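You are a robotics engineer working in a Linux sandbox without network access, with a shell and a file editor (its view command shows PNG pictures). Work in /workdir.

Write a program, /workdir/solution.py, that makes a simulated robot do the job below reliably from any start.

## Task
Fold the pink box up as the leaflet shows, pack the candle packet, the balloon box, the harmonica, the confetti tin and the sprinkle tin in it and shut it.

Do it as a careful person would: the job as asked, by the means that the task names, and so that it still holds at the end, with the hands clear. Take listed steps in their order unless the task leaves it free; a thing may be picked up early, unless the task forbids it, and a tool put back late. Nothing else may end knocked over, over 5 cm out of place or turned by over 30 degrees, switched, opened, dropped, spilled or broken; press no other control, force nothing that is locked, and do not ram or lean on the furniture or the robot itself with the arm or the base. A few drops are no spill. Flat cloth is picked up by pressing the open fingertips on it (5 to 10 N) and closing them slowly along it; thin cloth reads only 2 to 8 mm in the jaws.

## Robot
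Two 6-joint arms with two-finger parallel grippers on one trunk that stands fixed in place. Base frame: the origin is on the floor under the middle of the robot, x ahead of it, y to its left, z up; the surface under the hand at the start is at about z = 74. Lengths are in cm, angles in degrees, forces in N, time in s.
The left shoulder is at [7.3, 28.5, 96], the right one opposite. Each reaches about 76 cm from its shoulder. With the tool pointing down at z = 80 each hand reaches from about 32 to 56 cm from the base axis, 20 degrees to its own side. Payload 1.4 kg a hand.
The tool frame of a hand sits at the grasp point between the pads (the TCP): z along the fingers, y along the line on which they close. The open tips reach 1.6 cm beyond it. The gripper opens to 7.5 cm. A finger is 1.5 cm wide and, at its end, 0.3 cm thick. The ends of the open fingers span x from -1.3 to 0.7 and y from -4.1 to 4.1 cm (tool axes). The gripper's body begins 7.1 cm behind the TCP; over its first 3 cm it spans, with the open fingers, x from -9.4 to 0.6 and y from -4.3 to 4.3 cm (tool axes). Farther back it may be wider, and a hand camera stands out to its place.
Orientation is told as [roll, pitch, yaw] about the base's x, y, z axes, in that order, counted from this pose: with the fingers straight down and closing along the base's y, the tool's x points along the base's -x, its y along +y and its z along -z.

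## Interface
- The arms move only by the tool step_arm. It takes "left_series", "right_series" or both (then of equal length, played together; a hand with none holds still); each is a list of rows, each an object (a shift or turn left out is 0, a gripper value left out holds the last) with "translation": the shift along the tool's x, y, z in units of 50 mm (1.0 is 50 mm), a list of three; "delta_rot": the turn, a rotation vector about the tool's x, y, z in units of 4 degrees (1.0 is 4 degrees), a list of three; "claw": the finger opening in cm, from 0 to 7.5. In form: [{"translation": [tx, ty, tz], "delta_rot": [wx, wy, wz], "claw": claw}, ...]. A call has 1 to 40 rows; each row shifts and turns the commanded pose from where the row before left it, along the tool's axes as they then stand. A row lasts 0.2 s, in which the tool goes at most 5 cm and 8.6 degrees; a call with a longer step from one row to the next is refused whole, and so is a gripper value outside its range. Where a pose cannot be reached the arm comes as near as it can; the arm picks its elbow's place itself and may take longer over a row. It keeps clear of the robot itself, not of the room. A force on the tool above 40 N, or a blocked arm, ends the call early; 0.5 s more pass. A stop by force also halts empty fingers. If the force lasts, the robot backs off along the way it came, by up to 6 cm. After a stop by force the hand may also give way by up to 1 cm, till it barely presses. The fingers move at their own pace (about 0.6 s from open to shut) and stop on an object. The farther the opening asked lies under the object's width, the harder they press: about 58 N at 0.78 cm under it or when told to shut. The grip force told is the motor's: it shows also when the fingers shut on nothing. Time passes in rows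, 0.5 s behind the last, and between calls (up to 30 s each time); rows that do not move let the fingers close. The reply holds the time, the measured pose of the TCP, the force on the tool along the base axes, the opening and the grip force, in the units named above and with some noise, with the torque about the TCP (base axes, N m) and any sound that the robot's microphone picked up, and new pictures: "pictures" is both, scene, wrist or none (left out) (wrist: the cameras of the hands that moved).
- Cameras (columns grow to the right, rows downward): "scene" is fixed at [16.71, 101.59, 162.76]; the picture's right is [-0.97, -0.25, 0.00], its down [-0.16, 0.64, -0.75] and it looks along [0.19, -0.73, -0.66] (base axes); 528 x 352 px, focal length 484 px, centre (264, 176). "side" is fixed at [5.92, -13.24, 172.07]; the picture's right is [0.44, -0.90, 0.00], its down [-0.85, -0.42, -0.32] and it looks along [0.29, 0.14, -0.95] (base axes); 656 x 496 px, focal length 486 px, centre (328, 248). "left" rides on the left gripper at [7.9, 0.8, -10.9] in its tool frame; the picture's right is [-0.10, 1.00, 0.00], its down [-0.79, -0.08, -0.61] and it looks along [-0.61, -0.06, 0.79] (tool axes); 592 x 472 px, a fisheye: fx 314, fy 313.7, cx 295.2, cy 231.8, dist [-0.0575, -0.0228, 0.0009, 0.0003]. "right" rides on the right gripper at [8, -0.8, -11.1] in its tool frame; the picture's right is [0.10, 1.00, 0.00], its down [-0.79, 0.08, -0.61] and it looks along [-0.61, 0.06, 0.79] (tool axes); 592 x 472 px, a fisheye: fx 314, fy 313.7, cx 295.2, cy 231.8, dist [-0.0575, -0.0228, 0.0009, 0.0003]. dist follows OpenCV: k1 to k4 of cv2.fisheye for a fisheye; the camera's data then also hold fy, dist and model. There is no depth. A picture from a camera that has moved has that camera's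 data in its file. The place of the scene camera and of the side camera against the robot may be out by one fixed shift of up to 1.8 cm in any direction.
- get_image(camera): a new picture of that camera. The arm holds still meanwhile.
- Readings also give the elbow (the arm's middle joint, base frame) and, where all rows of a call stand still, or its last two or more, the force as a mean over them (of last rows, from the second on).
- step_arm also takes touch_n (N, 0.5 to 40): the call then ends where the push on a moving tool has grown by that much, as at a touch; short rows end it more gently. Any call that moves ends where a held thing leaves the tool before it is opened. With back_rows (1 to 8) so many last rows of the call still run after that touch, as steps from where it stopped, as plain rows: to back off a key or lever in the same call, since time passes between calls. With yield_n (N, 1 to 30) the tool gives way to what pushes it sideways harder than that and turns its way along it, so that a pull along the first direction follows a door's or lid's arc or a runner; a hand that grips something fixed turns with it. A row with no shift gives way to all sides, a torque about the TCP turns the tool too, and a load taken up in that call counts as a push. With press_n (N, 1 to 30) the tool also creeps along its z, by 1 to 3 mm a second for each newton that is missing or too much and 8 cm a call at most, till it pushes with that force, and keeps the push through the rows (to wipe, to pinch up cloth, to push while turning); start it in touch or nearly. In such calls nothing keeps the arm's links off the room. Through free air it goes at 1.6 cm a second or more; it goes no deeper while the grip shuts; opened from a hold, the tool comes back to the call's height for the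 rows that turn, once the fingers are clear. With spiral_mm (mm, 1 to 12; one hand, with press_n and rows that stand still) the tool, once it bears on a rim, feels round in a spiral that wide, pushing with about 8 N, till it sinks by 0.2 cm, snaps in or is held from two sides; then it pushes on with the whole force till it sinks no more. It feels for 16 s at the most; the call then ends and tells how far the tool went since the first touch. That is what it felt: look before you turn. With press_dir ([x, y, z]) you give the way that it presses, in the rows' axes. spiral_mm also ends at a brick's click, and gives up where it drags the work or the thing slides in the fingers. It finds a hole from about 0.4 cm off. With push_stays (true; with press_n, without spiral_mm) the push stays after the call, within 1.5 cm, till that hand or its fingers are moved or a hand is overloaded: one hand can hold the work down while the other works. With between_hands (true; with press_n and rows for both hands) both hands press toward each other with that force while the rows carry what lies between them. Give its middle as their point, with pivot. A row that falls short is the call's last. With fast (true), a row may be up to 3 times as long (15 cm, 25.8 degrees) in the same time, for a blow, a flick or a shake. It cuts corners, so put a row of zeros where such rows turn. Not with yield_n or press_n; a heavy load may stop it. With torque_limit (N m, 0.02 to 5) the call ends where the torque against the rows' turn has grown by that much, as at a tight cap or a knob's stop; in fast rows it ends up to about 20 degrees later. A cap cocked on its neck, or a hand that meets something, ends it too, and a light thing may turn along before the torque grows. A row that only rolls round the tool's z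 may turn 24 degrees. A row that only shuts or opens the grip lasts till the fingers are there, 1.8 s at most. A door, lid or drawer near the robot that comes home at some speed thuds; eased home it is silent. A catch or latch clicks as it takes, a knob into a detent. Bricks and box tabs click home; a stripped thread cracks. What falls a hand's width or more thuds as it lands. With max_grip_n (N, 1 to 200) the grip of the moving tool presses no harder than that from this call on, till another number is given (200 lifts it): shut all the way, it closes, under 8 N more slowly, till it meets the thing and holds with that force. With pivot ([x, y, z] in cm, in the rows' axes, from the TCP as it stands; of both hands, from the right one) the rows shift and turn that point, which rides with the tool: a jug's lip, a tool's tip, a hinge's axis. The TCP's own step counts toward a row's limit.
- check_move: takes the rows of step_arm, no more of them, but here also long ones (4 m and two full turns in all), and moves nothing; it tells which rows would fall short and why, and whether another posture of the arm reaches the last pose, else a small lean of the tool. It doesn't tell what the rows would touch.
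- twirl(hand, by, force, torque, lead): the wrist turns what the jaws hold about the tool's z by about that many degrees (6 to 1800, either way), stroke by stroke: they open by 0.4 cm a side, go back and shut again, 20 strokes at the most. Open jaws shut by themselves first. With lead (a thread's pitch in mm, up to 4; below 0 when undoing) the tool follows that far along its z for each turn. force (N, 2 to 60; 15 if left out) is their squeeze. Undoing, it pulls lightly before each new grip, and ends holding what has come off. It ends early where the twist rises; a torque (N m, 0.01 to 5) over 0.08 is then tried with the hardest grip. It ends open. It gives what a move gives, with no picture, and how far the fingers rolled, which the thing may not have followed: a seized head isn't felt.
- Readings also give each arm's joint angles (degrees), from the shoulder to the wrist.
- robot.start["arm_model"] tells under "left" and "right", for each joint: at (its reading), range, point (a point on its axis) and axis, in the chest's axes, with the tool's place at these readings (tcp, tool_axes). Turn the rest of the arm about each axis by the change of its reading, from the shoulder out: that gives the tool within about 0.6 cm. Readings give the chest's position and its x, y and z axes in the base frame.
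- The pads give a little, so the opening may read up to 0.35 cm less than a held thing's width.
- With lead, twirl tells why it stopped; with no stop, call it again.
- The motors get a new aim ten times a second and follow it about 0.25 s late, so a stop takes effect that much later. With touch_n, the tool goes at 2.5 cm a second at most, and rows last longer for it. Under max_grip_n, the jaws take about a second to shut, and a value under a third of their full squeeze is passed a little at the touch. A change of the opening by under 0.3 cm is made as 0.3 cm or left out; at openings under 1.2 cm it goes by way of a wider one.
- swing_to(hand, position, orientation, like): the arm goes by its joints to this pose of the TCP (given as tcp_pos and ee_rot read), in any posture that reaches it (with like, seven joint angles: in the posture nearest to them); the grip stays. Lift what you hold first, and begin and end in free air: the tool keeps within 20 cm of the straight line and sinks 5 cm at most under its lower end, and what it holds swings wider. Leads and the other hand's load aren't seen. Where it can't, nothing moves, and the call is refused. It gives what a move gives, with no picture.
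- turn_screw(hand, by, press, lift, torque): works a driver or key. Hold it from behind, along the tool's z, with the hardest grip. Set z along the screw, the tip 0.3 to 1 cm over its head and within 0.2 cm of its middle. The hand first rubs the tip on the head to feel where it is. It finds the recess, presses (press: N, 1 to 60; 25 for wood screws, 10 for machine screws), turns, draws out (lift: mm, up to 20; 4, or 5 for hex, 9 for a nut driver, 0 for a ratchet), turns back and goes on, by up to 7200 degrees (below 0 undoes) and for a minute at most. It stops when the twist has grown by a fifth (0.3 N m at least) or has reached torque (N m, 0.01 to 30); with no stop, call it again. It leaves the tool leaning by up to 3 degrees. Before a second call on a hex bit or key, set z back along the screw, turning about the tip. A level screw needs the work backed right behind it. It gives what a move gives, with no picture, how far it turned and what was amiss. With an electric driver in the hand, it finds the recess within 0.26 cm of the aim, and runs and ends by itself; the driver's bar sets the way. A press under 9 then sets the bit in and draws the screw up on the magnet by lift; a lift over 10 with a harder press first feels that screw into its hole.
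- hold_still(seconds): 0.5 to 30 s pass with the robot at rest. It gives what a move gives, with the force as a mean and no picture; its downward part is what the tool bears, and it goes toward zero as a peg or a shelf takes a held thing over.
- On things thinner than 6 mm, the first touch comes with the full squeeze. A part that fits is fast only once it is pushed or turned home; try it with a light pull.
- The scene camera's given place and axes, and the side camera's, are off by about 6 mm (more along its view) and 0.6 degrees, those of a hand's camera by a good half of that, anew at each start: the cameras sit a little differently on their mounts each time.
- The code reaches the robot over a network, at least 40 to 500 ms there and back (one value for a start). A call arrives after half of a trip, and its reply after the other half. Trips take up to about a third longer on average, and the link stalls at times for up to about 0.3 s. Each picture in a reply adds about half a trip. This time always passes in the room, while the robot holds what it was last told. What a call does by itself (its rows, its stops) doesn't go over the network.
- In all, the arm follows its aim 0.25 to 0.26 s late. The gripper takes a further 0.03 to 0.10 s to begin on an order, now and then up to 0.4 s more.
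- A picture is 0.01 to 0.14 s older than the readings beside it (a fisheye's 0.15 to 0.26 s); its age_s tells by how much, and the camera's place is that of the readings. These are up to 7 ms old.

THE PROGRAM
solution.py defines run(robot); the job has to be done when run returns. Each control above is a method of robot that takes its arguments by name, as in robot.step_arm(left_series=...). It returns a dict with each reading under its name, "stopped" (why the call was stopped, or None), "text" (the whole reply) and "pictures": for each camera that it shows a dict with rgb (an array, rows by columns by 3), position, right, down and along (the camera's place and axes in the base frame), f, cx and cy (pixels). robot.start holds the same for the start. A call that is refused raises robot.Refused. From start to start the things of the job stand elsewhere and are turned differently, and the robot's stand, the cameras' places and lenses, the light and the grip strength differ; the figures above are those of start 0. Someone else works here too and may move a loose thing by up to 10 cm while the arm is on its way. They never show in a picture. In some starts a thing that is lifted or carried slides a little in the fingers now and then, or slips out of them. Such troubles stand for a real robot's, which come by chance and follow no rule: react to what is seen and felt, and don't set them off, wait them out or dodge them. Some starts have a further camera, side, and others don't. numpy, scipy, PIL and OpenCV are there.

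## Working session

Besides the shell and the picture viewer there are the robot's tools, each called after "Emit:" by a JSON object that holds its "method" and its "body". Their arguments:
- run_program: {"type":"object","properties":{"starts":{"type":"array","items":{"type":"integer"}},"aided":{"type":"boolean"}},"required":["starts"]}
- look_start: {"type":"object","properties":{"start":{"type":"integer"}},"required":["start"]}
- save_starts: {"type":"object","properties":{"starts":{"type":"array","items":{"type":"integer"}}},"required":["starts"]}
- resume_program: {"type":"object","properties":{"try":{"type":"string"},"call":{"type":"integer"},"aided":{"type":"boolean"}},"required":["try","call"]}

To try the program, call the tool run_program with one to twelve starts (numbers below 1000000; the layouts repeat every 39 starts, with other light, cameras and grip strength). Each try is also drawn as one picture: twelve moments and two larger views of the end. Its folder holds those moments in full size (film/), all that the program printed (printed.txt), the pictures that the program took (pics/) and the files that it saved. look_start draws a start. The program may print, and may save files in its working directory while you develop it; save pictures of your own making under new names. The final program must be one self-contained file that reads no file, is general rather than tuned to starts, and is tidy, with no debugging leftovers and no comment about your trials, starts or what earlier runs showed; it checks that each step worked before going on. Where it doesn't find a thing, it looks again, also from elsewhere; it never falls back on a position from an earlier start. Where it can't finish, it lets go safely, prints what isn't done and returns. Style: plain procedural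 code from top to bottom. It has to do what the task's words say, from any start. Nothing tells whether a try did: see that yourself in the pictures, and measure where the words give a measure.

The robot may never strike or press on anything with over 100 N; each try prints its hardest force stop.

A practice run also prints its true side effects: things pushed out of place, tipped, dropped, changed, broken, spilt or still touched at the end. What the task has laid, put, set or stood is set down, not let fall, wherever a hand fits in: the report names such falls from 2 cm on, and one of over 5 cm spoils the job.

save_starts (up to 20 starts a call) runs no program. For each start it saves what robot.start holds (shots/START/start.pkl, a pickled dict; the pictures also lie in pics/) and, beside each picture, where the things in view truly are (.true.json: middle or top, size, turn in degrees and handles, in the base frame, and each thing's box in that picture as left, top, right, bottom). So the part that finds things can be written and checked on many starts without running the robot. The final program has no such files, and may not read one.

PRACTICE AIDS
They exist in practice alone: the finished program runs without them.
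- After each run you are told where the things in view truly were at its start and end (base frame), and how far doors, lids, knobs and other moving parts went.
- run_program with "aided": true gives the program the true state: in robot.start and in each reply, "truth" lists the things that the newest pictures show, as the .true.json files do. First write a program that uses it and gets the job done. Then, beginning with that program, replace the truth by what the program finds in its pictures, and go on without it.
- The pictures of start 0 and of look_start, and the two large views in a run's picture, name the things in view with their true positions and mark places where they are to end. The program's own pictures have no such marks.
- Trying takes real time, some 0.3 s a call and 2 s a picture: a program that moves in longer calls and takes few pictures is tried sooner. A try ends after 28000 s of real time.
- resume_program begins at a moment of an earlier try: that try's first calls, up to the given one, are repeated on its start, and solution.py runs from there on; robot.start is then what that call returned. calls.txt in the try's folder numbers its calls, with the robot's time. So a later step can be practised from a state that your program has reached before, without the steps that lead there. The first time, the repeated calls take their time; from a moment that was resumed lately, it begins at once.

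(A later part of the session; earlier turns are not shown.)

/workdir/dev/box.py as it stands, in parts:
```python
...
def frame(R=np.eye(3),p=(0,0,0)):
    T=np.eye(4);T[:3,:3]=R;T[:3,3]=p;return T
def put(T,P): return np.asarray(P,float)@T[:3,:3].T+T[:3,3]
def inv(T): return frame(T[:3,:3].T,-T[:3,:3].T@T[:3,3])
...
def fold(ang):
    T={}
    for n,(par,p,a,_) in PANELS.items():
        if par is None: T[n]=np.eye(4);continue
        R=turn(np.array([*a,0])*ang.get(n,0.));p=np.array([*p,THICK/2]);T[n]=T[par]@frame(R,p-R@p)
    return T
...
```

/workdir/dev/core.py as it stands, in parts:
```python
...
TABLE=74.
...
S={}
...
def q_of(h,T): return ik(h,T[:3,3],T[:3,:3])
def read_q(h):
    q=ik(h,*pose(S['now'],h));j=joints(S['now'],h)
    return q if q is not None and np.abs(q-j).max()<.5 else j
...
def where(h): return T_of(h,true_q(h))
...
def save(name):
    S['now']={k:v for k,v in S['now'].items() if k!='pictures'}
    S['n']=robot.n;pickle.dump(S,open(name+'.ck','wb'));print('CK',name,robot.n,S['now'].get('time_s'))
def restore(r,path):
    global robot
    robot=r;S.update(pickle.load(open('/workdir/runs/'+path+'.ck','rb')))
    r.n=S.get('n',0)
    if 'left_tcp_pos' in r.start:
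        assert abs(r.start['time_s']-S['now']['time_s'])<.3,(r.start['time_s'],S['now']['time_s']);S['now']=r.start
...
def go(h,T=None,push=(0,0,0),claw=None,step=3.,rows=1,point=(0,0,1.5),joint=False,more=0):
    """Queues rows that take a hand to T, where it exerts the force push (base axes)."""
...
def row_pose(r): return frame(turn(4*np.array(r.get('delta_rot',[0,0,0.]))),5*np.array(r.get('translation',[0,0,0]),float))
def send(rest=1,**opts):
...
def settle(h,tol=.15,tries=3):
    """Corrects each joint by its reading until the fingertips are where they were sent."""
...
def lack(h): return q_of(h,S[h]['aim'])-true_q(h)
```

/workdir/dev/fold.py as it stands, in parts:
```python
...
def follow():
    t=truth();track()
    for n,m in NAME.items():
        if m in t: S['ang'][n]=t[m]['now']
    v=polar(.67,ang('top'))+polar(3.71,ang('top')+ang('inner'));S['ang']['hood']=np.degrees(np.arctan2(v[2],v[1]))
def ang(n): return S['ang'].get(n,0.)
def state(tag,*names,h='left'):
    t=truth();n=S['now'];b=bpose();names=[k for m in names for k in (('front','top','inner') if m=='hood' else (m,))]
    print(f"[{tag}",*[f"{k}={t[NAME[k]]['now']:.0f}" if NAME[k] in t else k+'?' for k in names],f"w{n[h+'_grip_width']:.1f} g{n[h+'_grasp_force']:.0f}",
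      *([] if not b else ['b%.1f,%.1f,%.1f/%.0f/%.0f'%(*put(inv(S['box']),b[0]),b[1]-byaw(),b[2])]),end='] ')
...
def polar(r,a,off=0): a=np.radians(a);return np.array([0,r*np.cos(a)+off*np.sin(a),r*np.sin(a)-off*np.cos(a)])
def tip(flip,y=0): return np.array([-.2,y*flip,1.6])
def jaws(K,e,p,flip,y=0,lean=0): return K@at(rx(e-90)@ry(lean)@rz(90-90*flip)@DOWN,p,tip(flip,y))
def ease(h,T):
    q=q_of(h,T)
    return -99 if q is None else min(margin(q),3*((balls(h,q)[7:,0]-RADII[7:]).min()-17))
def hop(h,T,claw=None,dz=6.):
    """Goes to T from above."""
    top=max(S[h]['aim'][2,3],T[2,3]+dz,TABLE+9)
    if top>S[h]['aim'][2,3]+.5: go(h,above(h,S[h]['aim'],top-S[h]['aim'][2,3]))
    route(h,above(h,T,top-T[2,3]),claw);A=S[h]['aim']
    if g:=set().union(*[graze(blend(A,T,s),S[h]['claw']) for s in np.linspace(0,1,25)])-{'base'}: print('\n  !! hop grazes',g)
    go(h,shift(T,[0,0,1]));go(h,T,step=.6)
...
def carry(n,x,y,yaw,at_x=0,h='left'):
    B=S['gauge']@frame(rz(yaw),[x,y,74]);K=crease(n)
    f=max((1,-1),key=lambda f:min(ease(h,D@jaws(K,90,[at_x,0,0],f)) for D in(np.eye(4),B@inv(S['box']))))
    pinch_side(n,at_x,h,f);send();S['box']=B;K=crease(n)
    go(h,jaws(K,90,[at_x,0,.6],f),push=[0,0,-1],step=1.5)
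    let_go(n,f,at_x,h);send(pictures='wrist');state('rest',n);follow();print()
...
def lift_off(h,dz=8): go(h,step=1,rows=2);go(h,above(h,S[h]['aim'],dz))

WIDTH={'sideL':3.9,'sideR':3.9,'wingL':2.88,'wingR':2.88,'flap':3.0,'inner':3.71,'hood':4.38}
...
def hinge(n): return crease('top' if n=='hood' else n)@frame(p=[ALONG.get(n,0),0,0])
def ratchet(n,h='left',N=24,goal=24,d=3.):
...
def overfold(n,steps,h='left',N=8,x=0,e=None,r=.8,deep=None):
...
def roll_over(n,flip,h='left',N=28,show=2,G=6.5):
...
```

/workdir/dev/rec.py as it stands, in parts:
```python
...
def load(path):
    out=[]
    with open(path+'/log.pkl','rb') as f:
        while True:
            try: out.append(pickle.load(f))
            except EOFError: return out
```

View /workdir/start0/pics/000_scene.png

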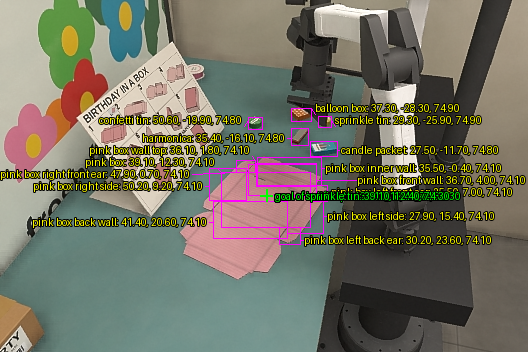

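View /workdir/start0/pics/000_side.png

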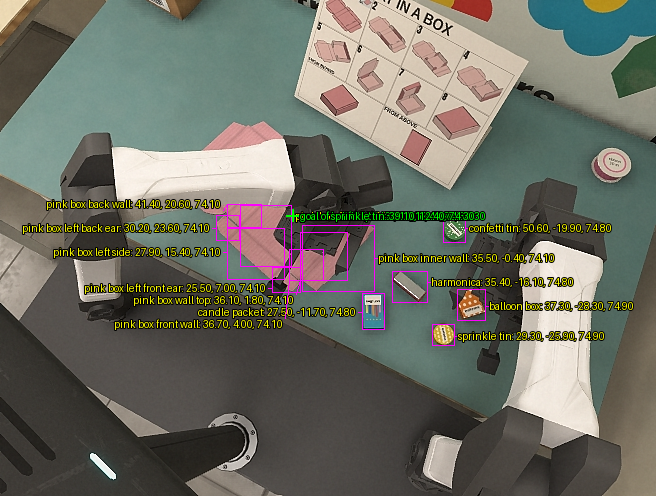

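```bash
cd /workdir; cat > solution.py <<'E'
import sys; sys.path.insert(0,'/workdir/dev')
from fold import *; from rec import Rec
import core
np.set_printoptions(precision=1,suppress=True,linewidth=160,legacy='1.25')
def run(robot):
    robot=Rec(robot);restore(robot,'080_start35/wingR25');follow();h='left'
    K=hinge('wingR');f=max((1,-1),key=lambda f:min(ease(h,jaws(K,e,[0,-2,0],f)) for e in(88,115)))
    roll_over('wingR',f,N=17);save('wingR')
    f=ratchet('wingL');save('wingL25')
    roll_over('wingL',f,N=20);save('wingL')
E
python tools/dry.py 2>&1 | grep -E '!!|Error|line'; grep -n "def go" -A3 dev/core.py | head -5
```

```text
170:def go(h,T=None,push=(0,0,0),claw=None,step=3.,rows=1,point=(0,0,1.5),joint=False,more=0):
171-    """Queues rows that take a hand to T, where it exerts the force push (base axes)."""
172-    a=S[h];A=a['aim'];T=A if T is None else T;s0=a.get('sag',np.zeros(6));qa,qb=q_of(h,A),q_of(h,T)
173-    if margin(qb)<0: raise RuntimeError(f'{h} cannot reach {np.round(T[:3,3],1)} {qb}')
```

Emit:
{"method": "resume_program", "body": {"try": "080_start35", "call": 321, "aided": true}}

```text
start 35: the program crashed; ended at 881 s after 9 calls; force stops 0; side effects: none; picture: runs/083_start35/film.png
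truly, at the start (base frame, cm): pink box middle [40.7, 4.7, 74.1], turned 14.0 degrees; candle packet middle [32.0, -19.2, 74.8], turned -130.0 degrees; pink box inside top [40.6, 4.9, 74.3], turned 14.0 degrees; balloon box middle [42.7, -21.8, 74.9], turned 4.0 degrees; harmonica middle [38.5, -31.6, 74.8], turned -1.0 degrees; confetti tin middle [59.4, -16.5, 74.8], turned 159.0 degrees; sprinkle tin middle [50.8, -19.1, 74.9], turned -72.0 degrees; pink box left side middle [29.4, 1.9, 74.1], turned to 0.0 degrees (shut 90.0, open 0.0); pink box left back ear middle [27.4, 10.2, 74.1], turned to 0.0 degrees (shut 90.0, open 0.0); pink box left front ear middle [31.6, -6.6, 74.1], turned to 0.0 degrees (shut 90.0, open 0.0); pink box back wall middle [38.6, 13.1, 74.1], turned to -0.0 degrees (shut 90.0, open 0.0); pink box front wall middle [42.8, -3.7, 74.1], turned to -0.0 degrees (shut 90.0, open 0.0); pink box left lid wing middle [26.2, 18.6, 74.1], turned to 0.0 degrees (shut 90.0, open 0.0); pink box wall top middle [43.3, -5.9, 74.1], turned to -0.0 degrees (shut 90.0, open 0.0); pink box inner wall middle [43.9, -8.1, 74.1], turned to 0.0 degrees (shut 90.0, open 0.0); pink box lid middle [36.6, 20.9, 74.1], turned to -0.0 degrees (shut 90.0, open 0.0)
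truly, at the end (base frame, cm): pink box middle [38.1, 12.4, 74.2], turned 6.0 degrees; candle packet middle [32.0, -19.2, 74.8], turned -130.0 degrees; pink box inside top [38.1, 12.5, 74.3], turned 6.0 degrees; balloon box middle [42.7, -21.8, 74.9], turned 4.0 degrees; harmonica middle [38.5, -31.6, 74.8], turned -1.0 degrees; confetti tin middle [59.4, -16.5, 74.8], turned 159.0 degrees; sprinkle tin middle [50.8, -19.1, 74.9], turned -72.0 degrees; pink box right lid wing middle [46.7, 30.4, 74.9], turned to 30.3 degrees (shut 90.0, open 0.0); pink box lid middle [36.3, 29.0, 74.2], turned to 0.0 degrees (shut 90.0, open 0.0); pink box right back ear middle [45.1, 20.7, 76.1], turned to 56.8 degrees (shut 90.0, open 0.0); pink box lid flap middle [35.7, 34.8, 75.7], turned to 100.1 degrees (shut 90.0, open 0.0); pink box back wall middle [37.2, 20.9, 74.2], turned to -0.0 degrees (shut 90.0, open 0.0); pink box right side middle [47.8, 13.4, 76.1], turned to 89.0 degrees (shut 90.0, open 0.0); pink box left back ear middle [29.6, 18.9, 76.1], turned to 59.5 degrees (shut 90.0, open 0.0); pink box left lid wing middle [25.7, 28.1, 74.2], turned to 0.1 degrees (shut 90.0, open 0.0); pink box inner wall middle [38.8, 6.4, 76.1], turned to 88.0 degrees (shut 90.0, open 0.0)
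truly, parts that move: pink box left side turns from 90 (shut) to 0 (open) degrees: 0 at the start, 0 to 89 on the way, 89 at the end; pink box left back ear turns from 90 (shut) to 0 (open) degrees: 0 at the start, 0 to 59.5 on the way, 59.5 at the end; pink box left front ear turns from 90 (shut) to 0 (open) degrees: 0 at the start, 0 to 0 on the way, 0 at the end; pink box back wall turns from 90 (shut) to 0 (open) degrees: -0 at the start, -0.1 to -0 on the way, -0 at the end; pink box front wall turns from 90 (shut) to 0 (open) degrees: -0 at the start, -0 to -0 on the way, -0 at the end; pink box left lid wing turns from 90 (shut) to 0 (open) degrees: 0 at the start, 0 to 0.1 on the way, 0.1 at the end; pink box wall top turns from 90 (shut) to 0 (open) degrees: -0 at the start, -0 to -0 on the way, -0 at the end; pink box inner wall turns from 90 (shut) to 0 (open) degrees: 0 at the start, 0 to 88 on the way, 88 at the end
[34/2 wingR=37 w7.0 g6 b0.2,0.2,0.2/2/0] [54/10 wingR=51 w6.6 g0 b0.1,0.2,0.2/2/0] [74/18 wingR=59 w6.0 g0 b-0.1,0.1,0.2/3/0] [95/23 wingR=61 w5.1 g0 b-0.4,-0.1,0.2/3/0] STOP stopped in row 5 (left hand): the arm was blocked (hand on something outsid []
Traceback (most recent call last):
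  File "solution.py", line 8, in run
    roll_over('wingR',f,N=17);save('wingR')
    ~~~~~~~~~^^^^^^^^^^^^^^^^
  File "/workdir/dev/fold.py", line 303, in roll_over
    if k%show==0: send(max_grip_n=G);state('%d/%d'%(a,phi),n,h=h)
                  ~~~~^^^^^^^^^^^^^^
  File "/workdir/dev/core.py", line 213, in send
    if STRICT: raise RuntimeError('stopped')
               ^^^^^^^^^^^^^^^^^^^^^^^^^^^^^
RuntimeError: stopped
```

```bash
cd /workdir; cat > tmp/l.py <<'E'
import sys;sys.path.insert(0,'/workdir/dev')
from fold import *;import rec,pickle
np.set_printoptions(precision=1,suppress=True,linewidth=160,legacy='1.25')
L=rec.load('runs/083_start35');S.update(pickle.load(open('runs/080_start35/wingR25.ck','rb')))
K=hinge('wingR');h='left';cmd=S[h]['cmd']
for n,a,r in L[1:]:
    S['now']=r
    for w in a.get(h+'_series',[]): cmd=cmd@row_pose(w)
    T=where(h);w=r['left_grip_width'];D=inv(K)@T
    print(len(a.get('left_series',[])),'err',q_of(h,cmd)-read_q(h),'tips',put(D,[-.2,w/2,1.6]),put(D,[-.2,-w/2,1.6]),'w',w,r['left_grasp_force'],'F',r['left_contact_force'],r['left_moment'])
print(r['stopped'])
print([ (x.get('claw')) for x in a['left_series']])
E
python tmp/l.py; ls runs/083_start35/film
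```

```text
40 err [ 0.2 -0.6 -0.6  0.2  0.1  0.2] tips [-0.1  2.4  0. ] [-0.1 -5.1  0.3] w 7.49 0.1 F [1.8, 0.6, 0.3] [0.0, 0.03, 0.0]
2 err [-0.1  0.7 -1.4  0.6 -0.2  0.2] tips [-0.1  2.4 -0.1] [-0.1 -5.1  0.2] w 7.49 0.0 F [-1.1, 0.0, 0.9] [0.0, 0.02, 0.0]
2 err [-0.2  0.8 -1.   0.5 -0.2  0.1] tips [-0.1  3.1  0.5] [-0.  -4.4  0.7] w 7.49 0.0 F [0.1, 0.0, 0.2] [0.03, 0.01, 0.02]
2 err [-0.3  0.9 -0.1  0.5 -0.2  0.2] tips [-0.2  2.4  0. ] [-0.2 -5.1  0.4] w 7.49 0.1 F [0.4, -0.6, 0.9] [0.04, 0.01, -0.02]
10 err [ 0.2  4.5  1.8  2.2 -3.3  1.1] tips [0.1 1.9 0.2] [ 0.1 -5.2 -0.1] w 7.04 6.5 F [1.2, 0.5, 14.7] [0.0, 0.37, 0.05]
5 err [ 0.1  4.1  2.8  5.1 -3.5  1.7] tips [0.1 1.2 1. ] [ 0.1 -5.3 -0.2] w 6.59 0.0 F [4.2, 1.0, 15.1] [-0.01, 0.54, 0.07]
5 err [ 0.2  3.8  3.4  8.2 -3.4  2. ] tips [0.1 0.4 1.5] [ 0.1 -5.3 -0.3] w 5.95 0.1 F [4.4, 1.6, 14.2] [0.03, 0.4, 0.01]
5 err [ 0.1  3.7  3.8 10.5 -3.6  2.1] tips [ 0.2 -0.4  1.7] [ 0.2 -5.2 -0.3] w 5.12 0.0 F [5.5, 0.5, 13.3] [-0.04, 0.25, 0.08]
5 err [ 0.3  4.1  3.6 15.1 -3.9  2.8] tips [ 0.1 -0.2  2.4] [ 0.1 -3.8  0.5] w 4.03 0.1 F [0.5, 0.2, 0.5] [0.04, -0.03, 0.03]
stopped in row 5 (left hand): the arm was blocked (hand on something outside); the commanded pose is now the measured one
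[4.662275363442443, None, 4.170455198405123, None, None]
00_857s.png
01_857s.png
02_857s.png
03_857s.png
04_857s.png
05_857s.png
06_881s.png
07_881s.png
08_881s.png
09_881s.png
10_881s.png
11_881s.png
```

View /workdir/runs/083_start35/film.png

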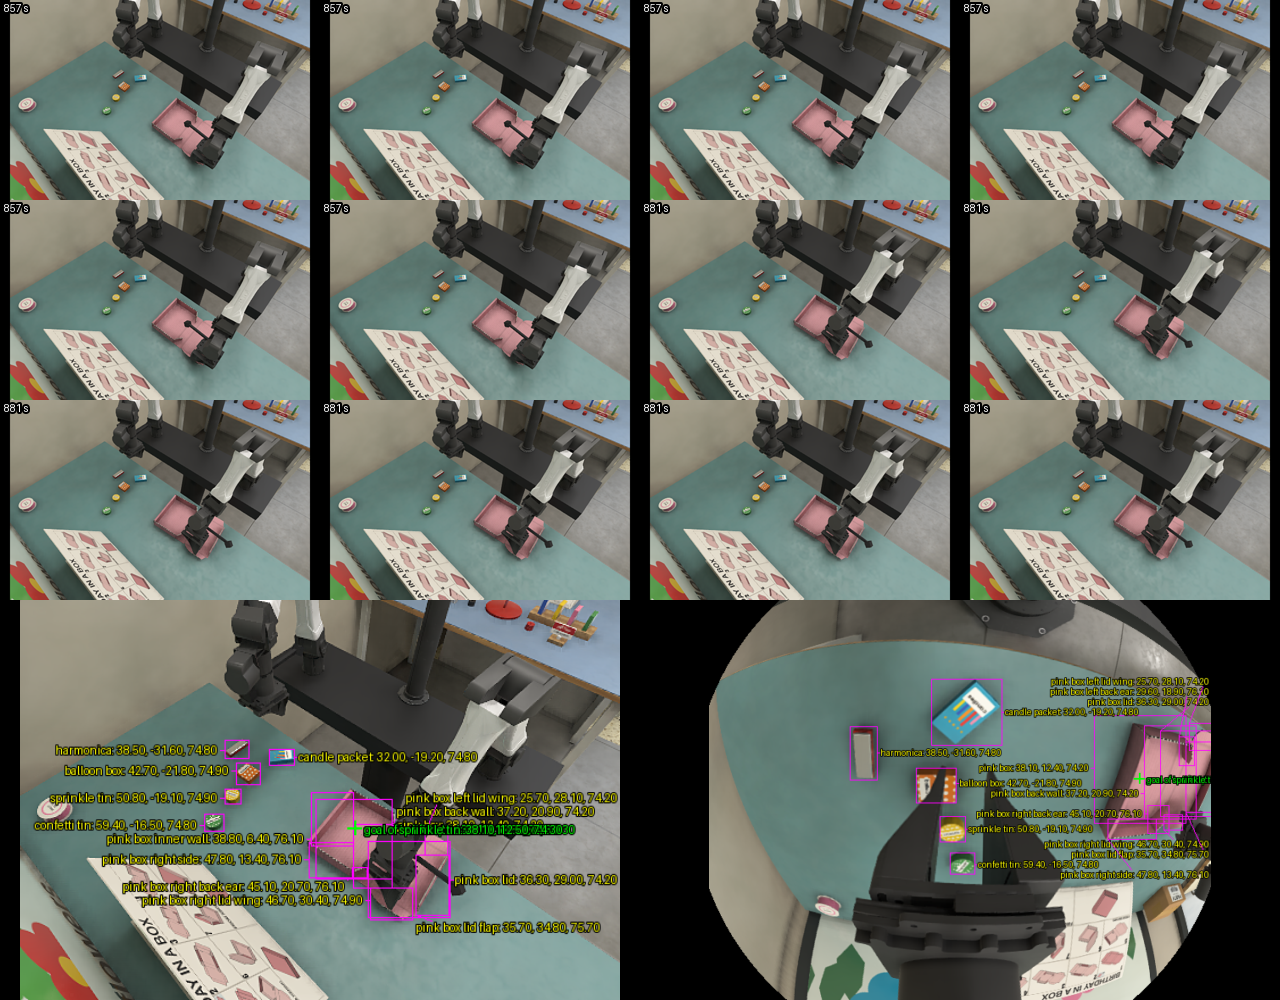

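```bash
cd /workdir
python - <<'E'
s=open('dev/fold.py').read()
s+='''

def flatten(n,h='left',N=20,peak=166,show=3):
    W=WIDTH[n];K=hinge(n);th=ang(n);d=6.9-W*np.cos(np.radians(th));D=d-.2
    flip=max((1,-1),key=lambda f:min(ease(h,jaws(K,e,[0,-d,0],f,-2.5)) for e in(88,112)))
    def P(phi,w,z=.07,N=N,lat=0,**k): go(h,jaws(K,90+phi,[0,-d,z],flip,-w/2),push=K[:3,:3]@[0,-lat,-N],point=tip(flip,-w/2),claw=w,**k)
    def touch(a):
        v=polar(1.95,max(a,100),.13)[1:]+[D,-.1];phi=np.degrees(np.arctan2(v[1],v[0]))*np.clip((a-60)/40,0,1)
        return phi,(D*np.cos(np.radians(phi))+W*np.cos(np.radians(a-phi)) if a<90+phi else np.hypot(*v))
    hop(h,jaws(K,88,[0,-d,.5],flip,-3.75),claw=7.5);send();settle(h);P(-2,7.5,N=0,step=.5);P(-2,7.5,step=.5,rows=4);w=7.5
    for k,a in enumerate(np.linspace(th,peak,13)[1:]):
        lat=2*np.clip((160-a)/40,0,1);phi,w1=touch(a);P(phi,w,step=2,lat=lat);w=min(w,w1);P(phi,w,step=2,lat=lat)
        if k%show==show-1: send();state('%d/%d'%(a,phi),n,h=h);print(lack(h))
    for a in(150,130,110,90): P(*touch(a),step=.9)
    P(8,7.2,step=.9,rows=2);P(8,7.2,1,N=0,step=1);P(5,7.2,5,N=0,step=1.5);send(pictures='wrist');state('rest',n,h=h);print();follow()
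'''
open('dev/fold.py','w').write(s)
E
cat > solution.py <<'E'
import sys; sys.path.insert(0,'/workdir/dev')
from fold import *; from rec import Rec
import core
np.set_printoptions(precision=1,suppress=True,linewidth=160,legacy='1.25')
def run(robot):
    robot=Rec(robot);restore(robot,'080_start35/wingR25');follow();h='left'
    overfold('wingR',(90,125));save('wingR60')
    if core.__dict__.get('DRY'): S['ang']['wingR']=62
    flatten('wingR');save('wingR')
    if core.__dict__.get('DRY'): S['ang']['wingL']=25
    f=ratchet('wingL');save('wingL25')
    if core.__dict__.get('DRY'): S['ang']['wingL']=25
    overfold('wingL',(90,120));save('wingL60')
    if core.__dict__.get('DRY'): S['ang']['wingL']=60
    flatten('wingL');save('wingL')
E
python tools/dry.py 2>&1 | grep -E '!!|Error|line'
```

```text
!! room left (-99.0, 1, 0)
  File "/workdir/tools/dry.py", line 38, in <module>
  File "/workdir/solution.py", line 7, in run
  File "/workdir/dev/fold.py", line 165, in overfold
  File "/workdir/dev/fold.py", line 31, in hop
  File "/workdir/dev/core.py", line 173, in go
    if margin(qb)<0: raise RuntimeError(f'{h} cannot reach {np.round(T[:3,3],1)} {qb}')
RuntimeError: left cannot reach [52.4 30.8 79.4] None
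```

```bash
cd /workdir; cat > tmp/r.py <<'E'
import sys;sys.path.insert(0,'/workdir/dev')
from fold import *
np.set_printoptions(precision=0,suppress=True,linewidth=160,legacy='1.25')
# range of e reachable for jaws about a hinge through p with direction az
def rng(h,p,az,leans=(0,15,30,-15,-30)):
    K=frame(rz(az),[*p,74.2]);best=None
    for f in(1,-1):
        for l in leans:
            ok=[e for e in range(30,165,5) if min(ease(h,jaws(K,e,polar(r,e),f,0,l)) for r in(.8,4.5))>3 and q_of(h,jaws(K,e,polar(.8,e),f,0,l))[2]>25]
            if ok and 90 in ok and(best is None or min(ok[-1],150)-max(ok[0],50)>best[0]): best=(min(ok[-1],150)-max(ok[0],50),ok[0],ok[-1],f,l)
    return best and best[1:]
for yaw in(0,-20,-40,-60,20):
  for c in((36,13),(40,13),(44,13),(48,13),(40,25),(44,25)):
    B=frame(rz(yaw),[*c,0]);o=[]
    for sx in(-1,1): o.append(rng('left',put(B,[sx*9.22,17.5,0])[:2],yaw-90*sx))
    print(yaw,c,o,rng('left',put(B,[0,22.9,0])[:2],yaw))
E
python tmp/r.py
```

```text
0 (36, 13) [(80, 135, 1, 0), (70, 150, 1, 15)] (35, 160, 1, 0)
0 (40, 13) [(65, 130, 1, 30), (75, 150, 1, 0)] (40, 160, 1, 0)
0 (44, 13) [(50, 125, 1, 30), (85, 155, 1, 0)] (45, 155, 1, 0)
0 (48, 13) [(45, 120, 1, 0), (90, 155, 1, 0)] (30, 160, 1, -15)
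0 (40, 25) [(65, 140, -1, -30), (70, 150, 1, 30)] (45, 160, 1, -15)
0 (44, 25) [(50, 130, -1, -30), (80, 155, 1, 15)] (50, 160, 1, -15)
-20 (36, 13) [(55, 125, 1, 0), (75, 150, 1, 15)] (45, 160, 1, -15)
-20 (40, 13) [(50, 125, 1, -15), (80, 155, 1, 15)] (50, 160, 1, -15)
-20 (44, 13) [(45, 125, -1, -30), (85, 160, 1, 30)] (40, 160, 1, -30)
-20 (48, 13) [(40, 120, -1, -30), None] (50, 160, 1, -30)
-20 (40, 25) [(50, 130, 1, -15), (70, 150, 1, 30)] (55, 155, 1, -30)
-20 (44, 25) [(40, 130, 1, -30), (80, 155, 1, 30)] (65, 160, 1, -30)
-40 (36, 13) [(40, 135, 1, -30), (70, 150, 1, 30)] (55, 155, 1, -30)
-40 (40, 13) [(35, 130, 1, -30), (75, 155, 1, 30)] (65, 160, 1, -30)
-40 (44, 13) [(30, 125, 1, -30), (85, 160, 1, 30)] (75, 160, 1, -30)
-40 (48, 13) [(30, 115, 1, -30), None] (85, 160, 1, -30)
-40 (40, 25) [(30, 140, 1, -30), (75, 160, -1, 30)] (65, 150, -1, -30)
-40 (44, 25) [(30, 135, 1, -30), (85, 160, -1, 30)] (85, 160, 1, -30)
-60 (36, 13) [(30, 140, 1, -30), (75, 160, -1, 30)] (75, 155, 1, -30)
-60 (40, 13) [(30, 135, 1, -30), (85, 160, -1, 30)] (85, 160, 1, -30)
-60 (44, 13) [(30, 125, 1, -30), None] (90, 160, 1, -30)
-60 (48, 13) [(30, 115, 1, -30), None] None
-60 (40, 25) [(30, 155, 1, -30), (75, 160, -1, 30)] (85, 160, -1, -30)
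-60 (44, 25) [(30, 140, 1, -30), (85, 160, -1, 30)] None
20 (36, 13) [(90, 140, -1, -30), (60, 145, 1, 0)] (60, 145, 1, 15)
20 (40, 13) [(85, 140, -1, 0), (60, 145, -1, -30)] (50, 150, 1, 0)
20 (44, 13) [(70, 135, -1, 0), (65, 145, -1, -30)] (30, 155, 1, -15)
20 (48, 13) [(70, 140, 1, 30), (70, 150, -1, -30)] (30, 150, 1, -15)
20 (40, 25) [(80, 140, -1, -30), (70, 150, 1, 15)] (50, 160, 1, 0)
20 (44, 25) [(65, 130, -1, -30), (75, 150, 1, 0)] (40, 160, 1, 0)
```

```bash
cd /workdir; python - <<'E'
s=open('dev/fold.py').read()
s=s.replace("""        lat=2*np.clip((160-a)/40,0,1);phi,w1=touch(a);P(phi,w,step=2,lat=lat);w=min(w,w1);P(phi,w,step=2,lat=lat)
""","""        lat=2*np.clip((160-a)/40,0,1);phi,w1=touch(a);F=np.interp(a,(60,100),(N,16));P(phi,w,step=2,lat=lat,N=F);w=min(w,w1);P(phi,w,step=2,lat=lat,N=F)
""").replace("for a in(150,130,110,90): P(*touch(a),step=.9)\n    P(8,7.2,step=.9,rows=2)","for a in(150,130,110,90): P(*touch(a),step=.9,N=16)\n    P(8,7.2,step=.9,rows=2,N=16)").replace("np.linspace(th,peak,13)[1:]","np.linspace(th,peak,int((peak-th)/10)+1)[1:]")
open('dev/fold.py','w').write(s)
E
cat > solution.py <<'E'
import sys; sys.path.insert(0,'/workdir/dev')
from fold import *; from rec import Rec
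import core
np.set_printoptions(precision=1,suppress=True,linewidth=160,legacy='1.25')
def run(robot):
    robot=Rec(robot);restore(robot,'080_start35/wingR25');follow();h='left'
    flatten('wingR',N=28,show=1);save('wingR')
E
python tools/dry.py 2>&1 | grep -E '!!|Error|line'
```

```text
(no output)
```

Emit:
{"method": "resume_program", "body": {"try": "080_start35", "call": 321, "aided": true}}

```text
start 35: the program crashed; ended at 886 s after 14 calls; force stops 0; side effects: none; picture: runs/084_start35/film.png
truly, at the start (base frame, cm): pink box middle [40.7, 4.7, 74.1], turned 14.0 degrees; candle packet middle [32.0, -19.2, 74.8], turned -130.0 degrees; pink box inside top [40.6, 4.9, 74.3], turned 14.0 degrees; balloon box middle [42.7, -21.8, 74.9], turned 4.0 degrees; harmonica middle [38.5, -31.6, 74.8], turned -1.0 degrees; confetti tin middle [59.4, -16.5, 74.8], turned 159.0 degrees; sprinkle tin middle [50.8, -19.1, 74.9], turned -72.0 degrees; pink box left side middle [29.4, 1.9, 74.1], turned to 0.0 degrees (shut 90.0, open 0.0); pink box left back ear middle [27.4, 10.2, 74.1], turned to 0.0 degrees (shut 90.0, open 0.0); pink box left front ear middle [31.6, -6.6, 74.1], turned to 0.0 degrees (shut 90.0, open 0.0); pink box back wall middle [38.6, 13.1, 74.1], turned to -0.0 degrees (shut 90.0, open 0.0); pink box front wall middle [42.8, -3.7, 74.1], turned to -0.0 degrees (shut 90.0, open 0.0); pink box left lid wing middle [26.2, 18.6, 74.1], turned to 0.0 degrees (shut 90.0, open 0.0); pink box wall top middle [43.3, -5.9, 74.1], turned to -0.0 degrees (shut 90.0, open 0.0); pink box inner wall middle [43.9, -8.1, 74.1], turned to 0.0 degrees (shut 90.0, open 0.0); pink box lid middle [36.6, 20.9, 74.1], turned to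 -0.0 degrees (shut 90.0, open 0.0)
truly, at the end (base frame, cm): pink box middle [37.9, 12.3, 74.2], turned 5.0 degrees; candle packet middle [32.0, -19.2, 74.8], turned -130.0 degrees; pink box inside top [37.9, 12.5, 74.3], turned 5.0 degrees; balloon box middle [42.7, -21.8, 74.9], turned 4.0 degrees; harmonica middle [38.5, -31.6, 74.8], turned -1.0 degrees; confetti tin middle [59.4, -16.5, 74.8], turned 159.0 degrees; sprinkle tin middle [50.8, -19.1, 74.9], turned -72.0 degrees; pink box right lid wing middle [46.6, 30.2, 75.0], turned to 34.1 degrees (shut 90.0, open 0.0); pink box lid middle [36.3, 29.0, 74.2], turned to 0.0 degrees (shut 90.0, open 0.0); pink box right back ear middle [45.0, 20.6, 76.1], turned to 56.8 degrees (shut 90.0, open 0.0); pink box lid flap middle [35.8, 34.8, 75.7], turned to 100.1 degrees (shut 90.0, open 0.0); pink box back wall middle [37.1, 20.9, 74.2], turned to -0.0 degrees (shut 90.0, open 0.0); pink box right side middle [47.6, 13.3, 76.1], turned to 89.0 degrees (shut 90.0, open 0.0); pink box left back ear middle [29.5, 19.0, 76.1], turned to 59.5 degrees (shut 90.0, open 0.0); pink box left lid wing middle [25.7, 28.2, 74.2], turned to 0.1 degrees (shut 90.0, open 0.0); pink box inner wall middle [38.5, 6.4, 76.1], turned to 88.0 degrees (shut 90.0, open 0.0)
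truly, parts that move: pink box left side turns from 90 (shut) to 0 (open) degrees: 0 at the start, 0 to 0 on the way, 0 at the end; pink box left back ear turns from 90 (shut) to 0 (open) degrees: 0 at the start, 0 to 59.5 on the way, 59.5 at the end; pink box left front ear turns from 90 (shut) to 0 (open) degrees: 0 at the start, 0 to 0 on the way, 0 at the end; pink box back wall turns from 90 (shut) to 0 (open) degrees: -0 at the start, -0.1 to -0 on the way, -0 at the end; pink box front wall turns from 90 (shut) to 0 (open) degrees: -0 at the start, -0 to -0 on the way, -0 at the end; pink box left lid wing turns from 90 (shut) to 0 (open) degrees: 0 at the start, 0 to 0.1 on the way, 0.1 at the end; pink box wall top turns from 90 (shut) to 0 (open) degrees: -0 at the start, -0 to -0 on the way, -0 at the end; pink box inner wall turns from 90 (shut) to 0 (open) degrees: 0 at the start, 0 to 88 on the way, 88 at the end
[34/0 wingR=27 w6.8 g14 b0.3,0.3,0.2/1/0] [ 0.1  0.  -1.2  1.6  0.7  0.2]
[44/0 wingR=28 w6.4 g12 b0.2,0.3,0.2/1/0] [ 0.1  0.1 -1.2  2.1  0.7  0.1]
[54/0 wingR=30 w6.0 g11 b0.2,0.2,0.2/2/0] [ 0.1  0.3 -1.5  2.9  0.8  0.2]
[64/3 wingR=36 w5.6 g9 b0.1,0.2,0.2/2/0] [ 0.1 -0.  -1.   2.5  0.8  0.1]
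[74/9 wingR=49 w5.4 g7 b0.1,0.2,0.2/2/0] [ 0.  -0.2 -0.9  2.2  0.5  0. ]
[84/15 wingR=62 w5.0 g3 b0.1,0.2,0.2/2/0] [ 0.1 -0.4 -0.9  2.4  0.7  0. ]
[95/22 wingR=68 w4.6 g0 b-0.3,0.1,0.2/2/0] [ 0.  -0.5 -0.6  1.5  0.7 -0.1]
[105/26 wingR=66 w4.3 g1 b-0.8,-0.1,0.2/3/0] [-0.  -0.4 -0.7  1.2  0.8 -0.2]
[115/27 wingR=58 w3.8 g1 b-1.3,-0.2,0.2/4/0] [-0.  -0.3 -0.6  0.8  0.9 -0.4]
STOP stopped in row 3 (left hand): the arm was blocked (hand on something outsid []
Traceback (most recent call last):
  File "solution.py", line 7, in run
    flatten('wingR',N=28,show=1);save('wingR')
    ~~~~~~~^^^^^^^^^^^^^^^^^^^^^
  File "/workdir/dev/fold.py", line 360, in flatten
    if k%show==show-1: send();state('%d/%d'%(a,phi),n,h=h);print(lack(h))
                       ~~~~^^
  File "/workdir/dev/core.py", line 213, in send
    if STRICT: raise RuntimeError('stopped')
               ^^^^^^^^^^^^^^^^^^^^^^^^^^^^^
RuntimeError: stopped
```

```bash
cd /workdir
sed -i 's|np.clip((a-60)/40,0,1)|np.clip((a-72)/30,0,1)|; s|lat=2\*np.clip((160-a)/40,0,1);phi,w1=touch(a);F=np.interp(a,(60,100),(N,16))|lat=np.interp(a,(60,100,160),(4,2,0));phi,w1=touch(a);F=np.interp(a,(70,105),(N,16))|' dev/fold.py
cat > solution.py <<'E'
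import sys; sys.path.insert(0,'/workdir/dev')
from fold import *; from rec import Rec
import core
np.set_printoptions(precision=1,suppress=True,linewidth=160,legacy='1.25')
def run(robot):
    robot=Rec(robot);restore(robot,'080_start35/wingR25');follow();h='left'
    ratchet('wingR',goal=31);save('wingR33')
    flatten('wingR',N=26,show=1);save('wingR')
    ratchet('wingL',goal=31);save('wingL33')
    flatten('wingL',N=26,show=2);save('wingL')
E
python tools/dry.py 2>&1 | grep -E '!!|Error|line'
```

```text
(no output)
```

Emit:
{"method": "resume_program", "body": {"try": "080_start35", "call": 321, "aided": true}}

```text
start 35: the program crashed; ended at 918 s after 29 calls; force stops 0; side effects: bd box lid is still touched; picture: runs/085_start35/film.png
truly, at the start (base frame, cm): pink box middle [40.7, 4.7, 74.1], turned 14.0 degrees; candle packet middle [32.0, -19.2, 74.8], turned -130.0 degrees; pink box inside top [40.6, 4.9, 74.3], turned 14.0 degrees; balloon box middle [42.7, -21.8, 74.9], turned 4.0 degrees; harmonica middle [38.5, -31.6, 74.8], turned -1.0 degrees; confetti tin middle [59.4, -16.5, 74.8], turned 159.0 degrees; sprinkle tin middle [50.8, -19.1, 74.9], turned -72.0 degrees; pink box left side middle [29.4, 1.9, 74.1], turned to 0.0 degrees (shut 90.0, open 0.0); pink box left back ear middle [27.4, 10.2, 74.1], turned to 0.0 degrees (shut 90.0, open 0.0); pink box left front ear middle [31.6, -6.6, 74.1], turned to 0.0 degrees (shut 90.0, open 0.0); pink box back wall middle [38.6, 13.1, 74.1], turned to -0.0 degrees (shut 90.0, open 0.0); pink box front wall middle [42.8, -3.7, 74.1], turned to -0.0 degrees (shut 90.0, open 0.0); pink box left lid wing middle [26.2, 18.6, 74.1], turned to 0.0 degrees (shut 90.0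, open 0.0); pink box wall top middle [43.3, -5.9, 74.1], turned to -0.0 degrees (shut 90.0, open 0.0); pink box inner wall middle [43.9, -8.1, 74.1], turned to 0.0 degrees (shut 90.0, open 0.0); pink box lid middle [36.6, 20.9, 74.1], turned to -0.0 degrees (shut 90.0, open 0.0)
truly, at the end (base frame, cm): pink box middle [37.1, 11.8, 74.2], turned 8.0 degrees; candle packet middle [32.0, -19.2, 74.8], turned -130.0 degrees; pink box inside top [37.1, 12.0, 74.3], turned 8.0 degrees; balloon box middle [42.7, -21.8, 74.9], turned 4.0 degrees; harmonica middle [38.5, -31.6, 74.8], turned -1.0 degrees; confetti tin middle [59.4, -16.5, 74.8], turned 159.0 degrees; sprinkle tin middle [50.8, -19.1, 74.9], turned -72.0 degrees; pink box left lid wing middle [24.1, 27.0, 74.2], turned to 0.1 degrees (shut 90.0, open 0.0); pink box left back ear middle [28.3, 18.0, 76.1], turned to 59.5 degrees (shut 90.0, open 0.0); pink box lid middle [34.6, 28.4, 74.1], turned to 0.0 degrees (shut 90.0, open 0.0); pink box lid flap middle [33.8, 34.2, 75.7], turned to 100.1 degrees (shut 90.0, open 0.0); pink box back wall middle [35.8, 20.3, 74.2], turned to -0.0 degrees (shut 90.0, open 0.0); pink box left side middle [27.5, 10.4, 76.1], turned to 89.0 degrees (shut 90.0, open 0.0); pink box right back ear middle [43.7, 20.4, 76.1], turned to 56.8 degrees (shut 90.0, open 0.0); pink box right lid wing middle [44.9, 30.1, 74.9], turned to 33.3 degrees (shut 90.0, open 0.0); pink box inner wall middle [38.0, 5.9, 76.1], turned to 88.0 degrees (shut 90.0, open 0.0)
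truly, parts that move: pink box left side turns from 90 (shut) to 0 (open) degrees: 0 at the start, 0 to 89 on the way, 89 at the end; pink box left back ear turns from 90 (shut) to 0 (open) degrees: 0 at the start, 0 to 59.5 on the way, 59.5 at the end; pink box left front ear turns from 90 (shut) to 0 (open) degrees: 0 at the start, 0 to 0 on the way, 0 at the end; pink box back wall turns from 90 (shut) to 0 (open) degrees: -0 at the start, -0.1 to -0 on the way, -0 at the end; pink box front wall turns from 90 (shut) to 0 (open) degrees: -0 at the start, -0 to -0 on the way, -0 at the end; pink box left lid wing turns from 90 (shut) to 0 (open) degrees: 0 at the start, 0 to 0.1 on the way, 0.1 at the end; pink box wall top turns from 90 (shut) to 0 (open) degrees: -0 at the start, -0 to -0 on the way, -0 at the end; pink box inner wall turns from 90 (shut) to 0 (open) degrees: 0 at the start, 0 to 88 on the way, 88 at the end
[top wingR=64 w4.3 g0 b0.2,0.3,0.2/1/0] [open wingR=30 w7.5 g0 b0.1,0.3,0.2/2/0] 
[top wingR=69 w4.1 g0 b0.2,0.3,0.2/1/0] [open wingR=33 w7.5 g0 b0.1,0.3,0.2/1/0] 
CK wingR33 327 882.3
[42/0 wingR=37 w6.6 g10 b0.3,0.4,0.2/2/0] [ 0.1  0.2 -1.4  1.7  0.8 -0.2]
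[53/0 wingR=39 w6.2 g9 b0.2,0.3,0.2/2/0] [ 0.1  0.3 -1.5  2.2  0.8 -0.2]
[63/0 wingR=40 w5.8 g10 b0.2,0.3,0.2/2/0] [ 0.1 -0.1 -0.8  2.   0.8 -0.2]
[73/1 wingR=44 w5.3 g7 b0.1,0.2,0.2/2/0] [-0.  -0.1 -0.9  2.4  0.6 -0.4]
[83/9 wingR=60 w4.9 g0 b0.1,0.2,0.2/2/0] [-0.  -0.4 -0.5  1.8  0.6 -0.3]
[94/18 wingR=67 w4.9 g0 b0.1,0.2,0.2/2/0] [ 0.  -0.5 -0.5  2.   0.6 -0.1]
[104/24 wingR=63 w4.4 g0 b-0.5,-0.1,0.2/3/0] [-0.  -0.6 -0.3  1.4  0.8 -0.2]
[114/25 wingR=55 w3.9 g0 b-1.0,-0.3,0.2/4/0] [ 0.  -0.7 -0.2  1.   1.1 -0.1]
[124/25 wingR=52 w3.6 g2 b-1.1,-0.4,0.2/5/0] [-0.1 -0.6 -0.3  1.5  0.9 -0.3]
[135/24 wingR=47 w3.3 g3 b-1.3,-0.6,0.2/5/0] [ 0.1 -0.6 -0.5  2.4  1.  -0.1]
[145/22 wingR=42 w3.1 g4 b-1.5,-0.7,0.2/6/0] [-0.1 -0.5 -0.6  3.   1.1 -0.2]
[155/17 wingR=38 w2.8 g6 b-1.5,-0.7,0.2/6/0] [-0.1 -0.3 -0.8  3.8  0.7 -0.1]
[166/11 wingR=32 w2.8 g16 b-1.5,-0.7,0.2/6/0] [-0.  -0.  -1.   4.1  0.8 -0.3]
[rest wingR=33 w7.2 g0 b-1.7,-0.7,0.2/6/0] 
CK wingR 344 908.6
STOP None ["row 4 (row 4: the arm would meet the robot's body; short by 0.4 cm and 1.0 degrees)"]
Traceback (most recent call last):
  File "solution.py", line 9, in run
    ratchet('wingL',goal=31);save('wingL33')
    ~~~~~~~^^^^^^^^^^^^^^^^^
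  File "/workdir/dev/fold.py", line 145, in ratchet
    P(86.5,W+1.7,.9,1,N=0,step=1);send();settle(h);P(86.5,W+1.7,.9,N=0,step=.5);P(86.5,W+1.7,.9,step=.5,rows=4);send()
                                                                                                                ~~~~^^
  File "/workdir/dev/core.py", line 213, in send
    if STRICT: raise RuntimeError('stopped')
               ^^^^^^^^^^^^^^^^^^^^^^^^^^^^^
RuntimeError: stopped
```

```bash
cd /workdir
python - <<'E'
s=open('dev/fold.py').read()
s=s[:s.index('def flatten')]
s+='''def sweep(n,peak,h='left',N=24,d=3.5,lead=.25,show=(),flip=None):
    W=WIDTH[n];K=hinge(n);th=ang(n);o=W*np.sin(np.radians(th));w=min(7.5,W*np.cos(np.radians(th))+d+.7)
    flip=flip or max((1,-1),key=lambda f:min(ease(h,jaws(K,e,[0,-d,0],f,-2)) for e in(88,112)))
    def P(e,w,z=.07,N=N,lat=0,**k): go(h,jaws(K,e,[0,-d,z],flip,-w/2),push=K[:3,:3]@[0,-lat,-N],point=tip(flip,-w/2),claw=w,**k)
    def touch(a):
        c=o-lead*min(1,(a-th)/50);v=polar(W,a)[1:]+[d-.3,-.27];D=np.linalg.norm(v);phi=np.degrees(np.arctan2(v[1],v[0])-np.arcsin(min(c/D,1)))
        if a<90+phi: return 90+phi,np.sqrt(D*D-c*c)-.15
        v=polar(W-c,a)[1:]+[d-.3,0];return 90+np.degrees(np.arctan2(v[1],v[0])),np.linalg.norm(v)-.15
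    if S[h]['aim'][2,3]>TABLE+4.5 or np.linalg.norm(put(inv(K)@S[h]['aim'],[0,0,0])[:2])>4: hop(h,jaws(K,88,[0,-d,1.5],flip,-w/2),claw=w)
    P(88,w,1.5,N=0,step=2);P(88,w,N=0,step=.5);P(88,w,step=.5,rows=4);P(88,d-.45+W*np.cos(np.radians(th)),step=.5,rows=2,lat=3)
    for a in np.linspace(th,peak,int((peak-th)/15)+1)[1:]:
        F=np.interp(a,(75,120),(N,17));P(*touch(a),step=.9,lat=np.interp(a,(100,160),(4,0)),N=F)
        if show: send();state('%d/%d'%(a,touch(a)[0]-90),n,h=h);print(lack(h))
    send();state('peak',n,h=h)
    for b in np.arange(peak,95,-22)[1:]: P(*touch(b),step=.9,N=F)
    e=touch(min(peak,110))[0];P(e,7.5,step=.9,rows=4,N=F);P(90,7.5,1.5,N=0,step=1);send(pictures='wrist');state('rest',n,h=h);print();follow()
'''
open('dev/fold.py','w').write(s)
E
cat > solution.py <<'E'
import sys; sys.path.insert(0,'/workdir/dev')
from fold import *; from rec import Rec
import core
np.set_printoptions(precision=1,suppress=True,linewidth=160,legacy='1.25')
def run(robot):
    robot=Rec(robot);restore(robot,'085_start35/wingR33');follow();h='left'
    sweep('wingR',166,show=True);lift_off(h);send();save('wingR')
    carry('sideL',45,12,0);save('moved')
    ratchet('wingL',goal=28);save('wingL30')
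    if core.__dict__.get('DRY'): S['ang']['wingL']=30
    sweep('wingL',166,show=True);lift_off(h);send();save('wingL')
E
python tools/dry.py 2>&1 | grep -E '!!|Error|line'
```

```text
  File "/workdir/tools/dry.py", line 38, in <module>
  File "/workdir/solution.py", line 7, in run
  File "/workdir/dev/fold.py", line 363, in sweep
  File "/workdir/dev/core.py", line 193, in send
ValueError: max() iterable argument is empty
```

Emit:
{"method": "resume_program", "body": {"try": "085_start35", "call": 327, "aided": true}}

```text
start 35: the program crashed; ended at 890 s after 4 calls; force stops 0; side effects: bd box right dust is still touched; picture: runs/086_start35/film.png
truly, at the start (base frame, cm): pink box middle [40.7, 4.7, 74.1], turned 14.0 degrees; candle packet middle [32.0, -19.2, 74.8], turned -130.0 degrees; pink box inside top [40.6, 4.9, 74.3], turned 14.0 degrees; balloon box middle [42.7, -21.8, 74.9], turned 4.0 degrees; harmonica middle [38.5, -31.6, 74.8], turned -1.0 degrees; confetti tin middle [59.4, -16.5, 74.8], turned 159.0 degrees; sprinkle tin middle [50.8, -19.1, 74.9], turned -72.0 degrees; pink box left side middle [29.4, 1.9, 74.1], turned to 0.0 degrees (shut 90.0, open 0.0); pink box left back ear middle [27.4, 10.2, 74.1], turned to 0.0 degrees (shut 90.0, open 0.0); pink box left front ear middle [31.6, -6.6, 74.1], turned to 0.0 degrees (shut 90.0, open 0.0); pink box back wall middle [38.6, 13.1, 74.1], turned to -0.0 degrees (shut 90.0, open 0.0); pink box front wall middle [42.8, -3.7, 74.1], turned to -0.0 degrees (shut 90.0, open 0.0); pink box left lid wing middle [26.2, 18.6, 74.1], turned to 0.0 degrees (shut 90.0, open 0.0); pink box wall top middle [43.3, -5.9, 74.1], turned to -0.0 degrees (shut 90.0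, open 0.0); pink box inner wall middle [43.9, -8.1, 74.1], turned to 0.0 degrees (shut 90.0, open 0.0); pink box lid middle [36.6, 20.9, 74.1], turned to -0.0 degrees (shut 90.0, open 0.0)
truly, at the end (base frame, cm): pink box middle [38.4, 12.6, 74.2], turned 7.0 degrees; candle packet middle [32.0, -19.2, 74.8], turned -130.0 degrees; pink box inside top [38.3, 12.7, 74.3], turned 7.0 degrees; balloon box middle [42.7, -21.8, 74.9], turned 4.0 degrees; harmonica middle [38.5, -31.6, 74.8], turned -1.0 degrees; confetti tin middle [59.4, -16.5, 74.8], turned 159.0 degrees; sprinkle tin middle [50.8, -19.1, 74.9], turned -72.0 degrees; pink box right lid wing middle [46.3, 30.7, 75.2], turned to 49.7 degrees (shut 90.0, open 0.0); pink box lid middle [36.3, 29.2, 74.2], turned to 0.0 degrees (shut 90.0, open 0.0); pink box right back ear middle [45.2, 21.0, 76.1], turned to 56.8 degrees (shut 90.0, open 0.0); pink box lid flap middle [35.6, 35.0, 75.7], turned to 100.2 degrees (shut 90.0, open 0.0); pink box back wall middle [37.3, 21.1, 74.2], turned to -0.0 degrees (shut 90.0, open 0.0); pink box right side middle [48.0, 13.8, 76.1], turned to 89.0 degrees (shut 90.0, open 0.0); pink box left back ear middle [29.8, 19.0, 76.1], turned to 59.5 degrees (shut 90.0, open 0.0); pink box left lid wing middle [25.7, 28.1, 74.2], turned to 0.1 degrees (shut 90.0, open 0.0); pink box inner wall middle [39.1, 6.6, 76.1], turned to 88.0 degrees (shut 90.0, open 0.0)
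truly, parts that move: pink box left side turns from 90 (shut) to 0 (open) degrees: 0 at the start, 0 to 89 on the way, 89 at the end; pink box left back ear turns from 90 (shut) to 0 (open) degrees: 0 at the start, 0 to 59.5 on the way, 59.5 at the end; pink box left front ear turns from 90 (shut) to 0 (open) degrees: 0 at the start, 0 to 0 on the way, 0 at the end; pink box back wall turns from 90 (shut) to 0 (open) degrees: -0 at the start, -0 to -0 on the way, -0 at the end; pink box front wall turns from 90 (shut) to 0 (open) degrees: -0 at the start, -0 to -0 on the way, -0 at the end; pink box left lid wing turns from 90 (shut) to 0 (open) degrees: 0 at the start, 0 to 0.1 on the way, 0.1 at the end; pink box wall top turns from 90 (shut) to 0 (open) degrees: -0 at the start, -0 to -0 on the way, -0 at the end; pink box inner wall turns from 90 (shut) to 0 (open) degrees: 0 at the start, 0 to 88 on the way, 88 at the end
[49/4 wingR=56 w5.1 g0 b0.3,0.4,0.2/2/0] [ 0.2 -0.1 -1.   0.9  0.9 -0.3]
[66/12 wingR=71 w4.6 g0 b0.3,0.4,0.2/2/0] [ 0.1 -0.4 -0.6  0.4  0.7 -0.5]
[82/18 wingR=88 w4.0 g0 b0.3,0.4,0.2/2/0] [-0.1 -0.5 -0.5  0.2  0.5 -0.4]
STOP stopped in row 2 (left hand): the arm was blocked (hand on something outsid []
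Traceback (most recent call last):
  File "solution.py", line 7, in run
    sweep('wingR',166,show=True);lift_off(h);send();save('wingR')
    ~~~~~^^^^^^^^^^^^^^^^^^^^^^^
  File "/workdir/dev/fold.py", line 362, in sweep
    if show: send();state('%d/%d'%(a,touch(a)[0]-90),n,h=h);print(lack(h))
             ~~~~^^
  File "/workdir/dev/core.py", line 213, in send
    if STRICT: raise RuntimeError('stopped')
               ^^^^^^^^^^^^^^^^^^^^^^^^^^^^^
RuntimeError: stopped
```

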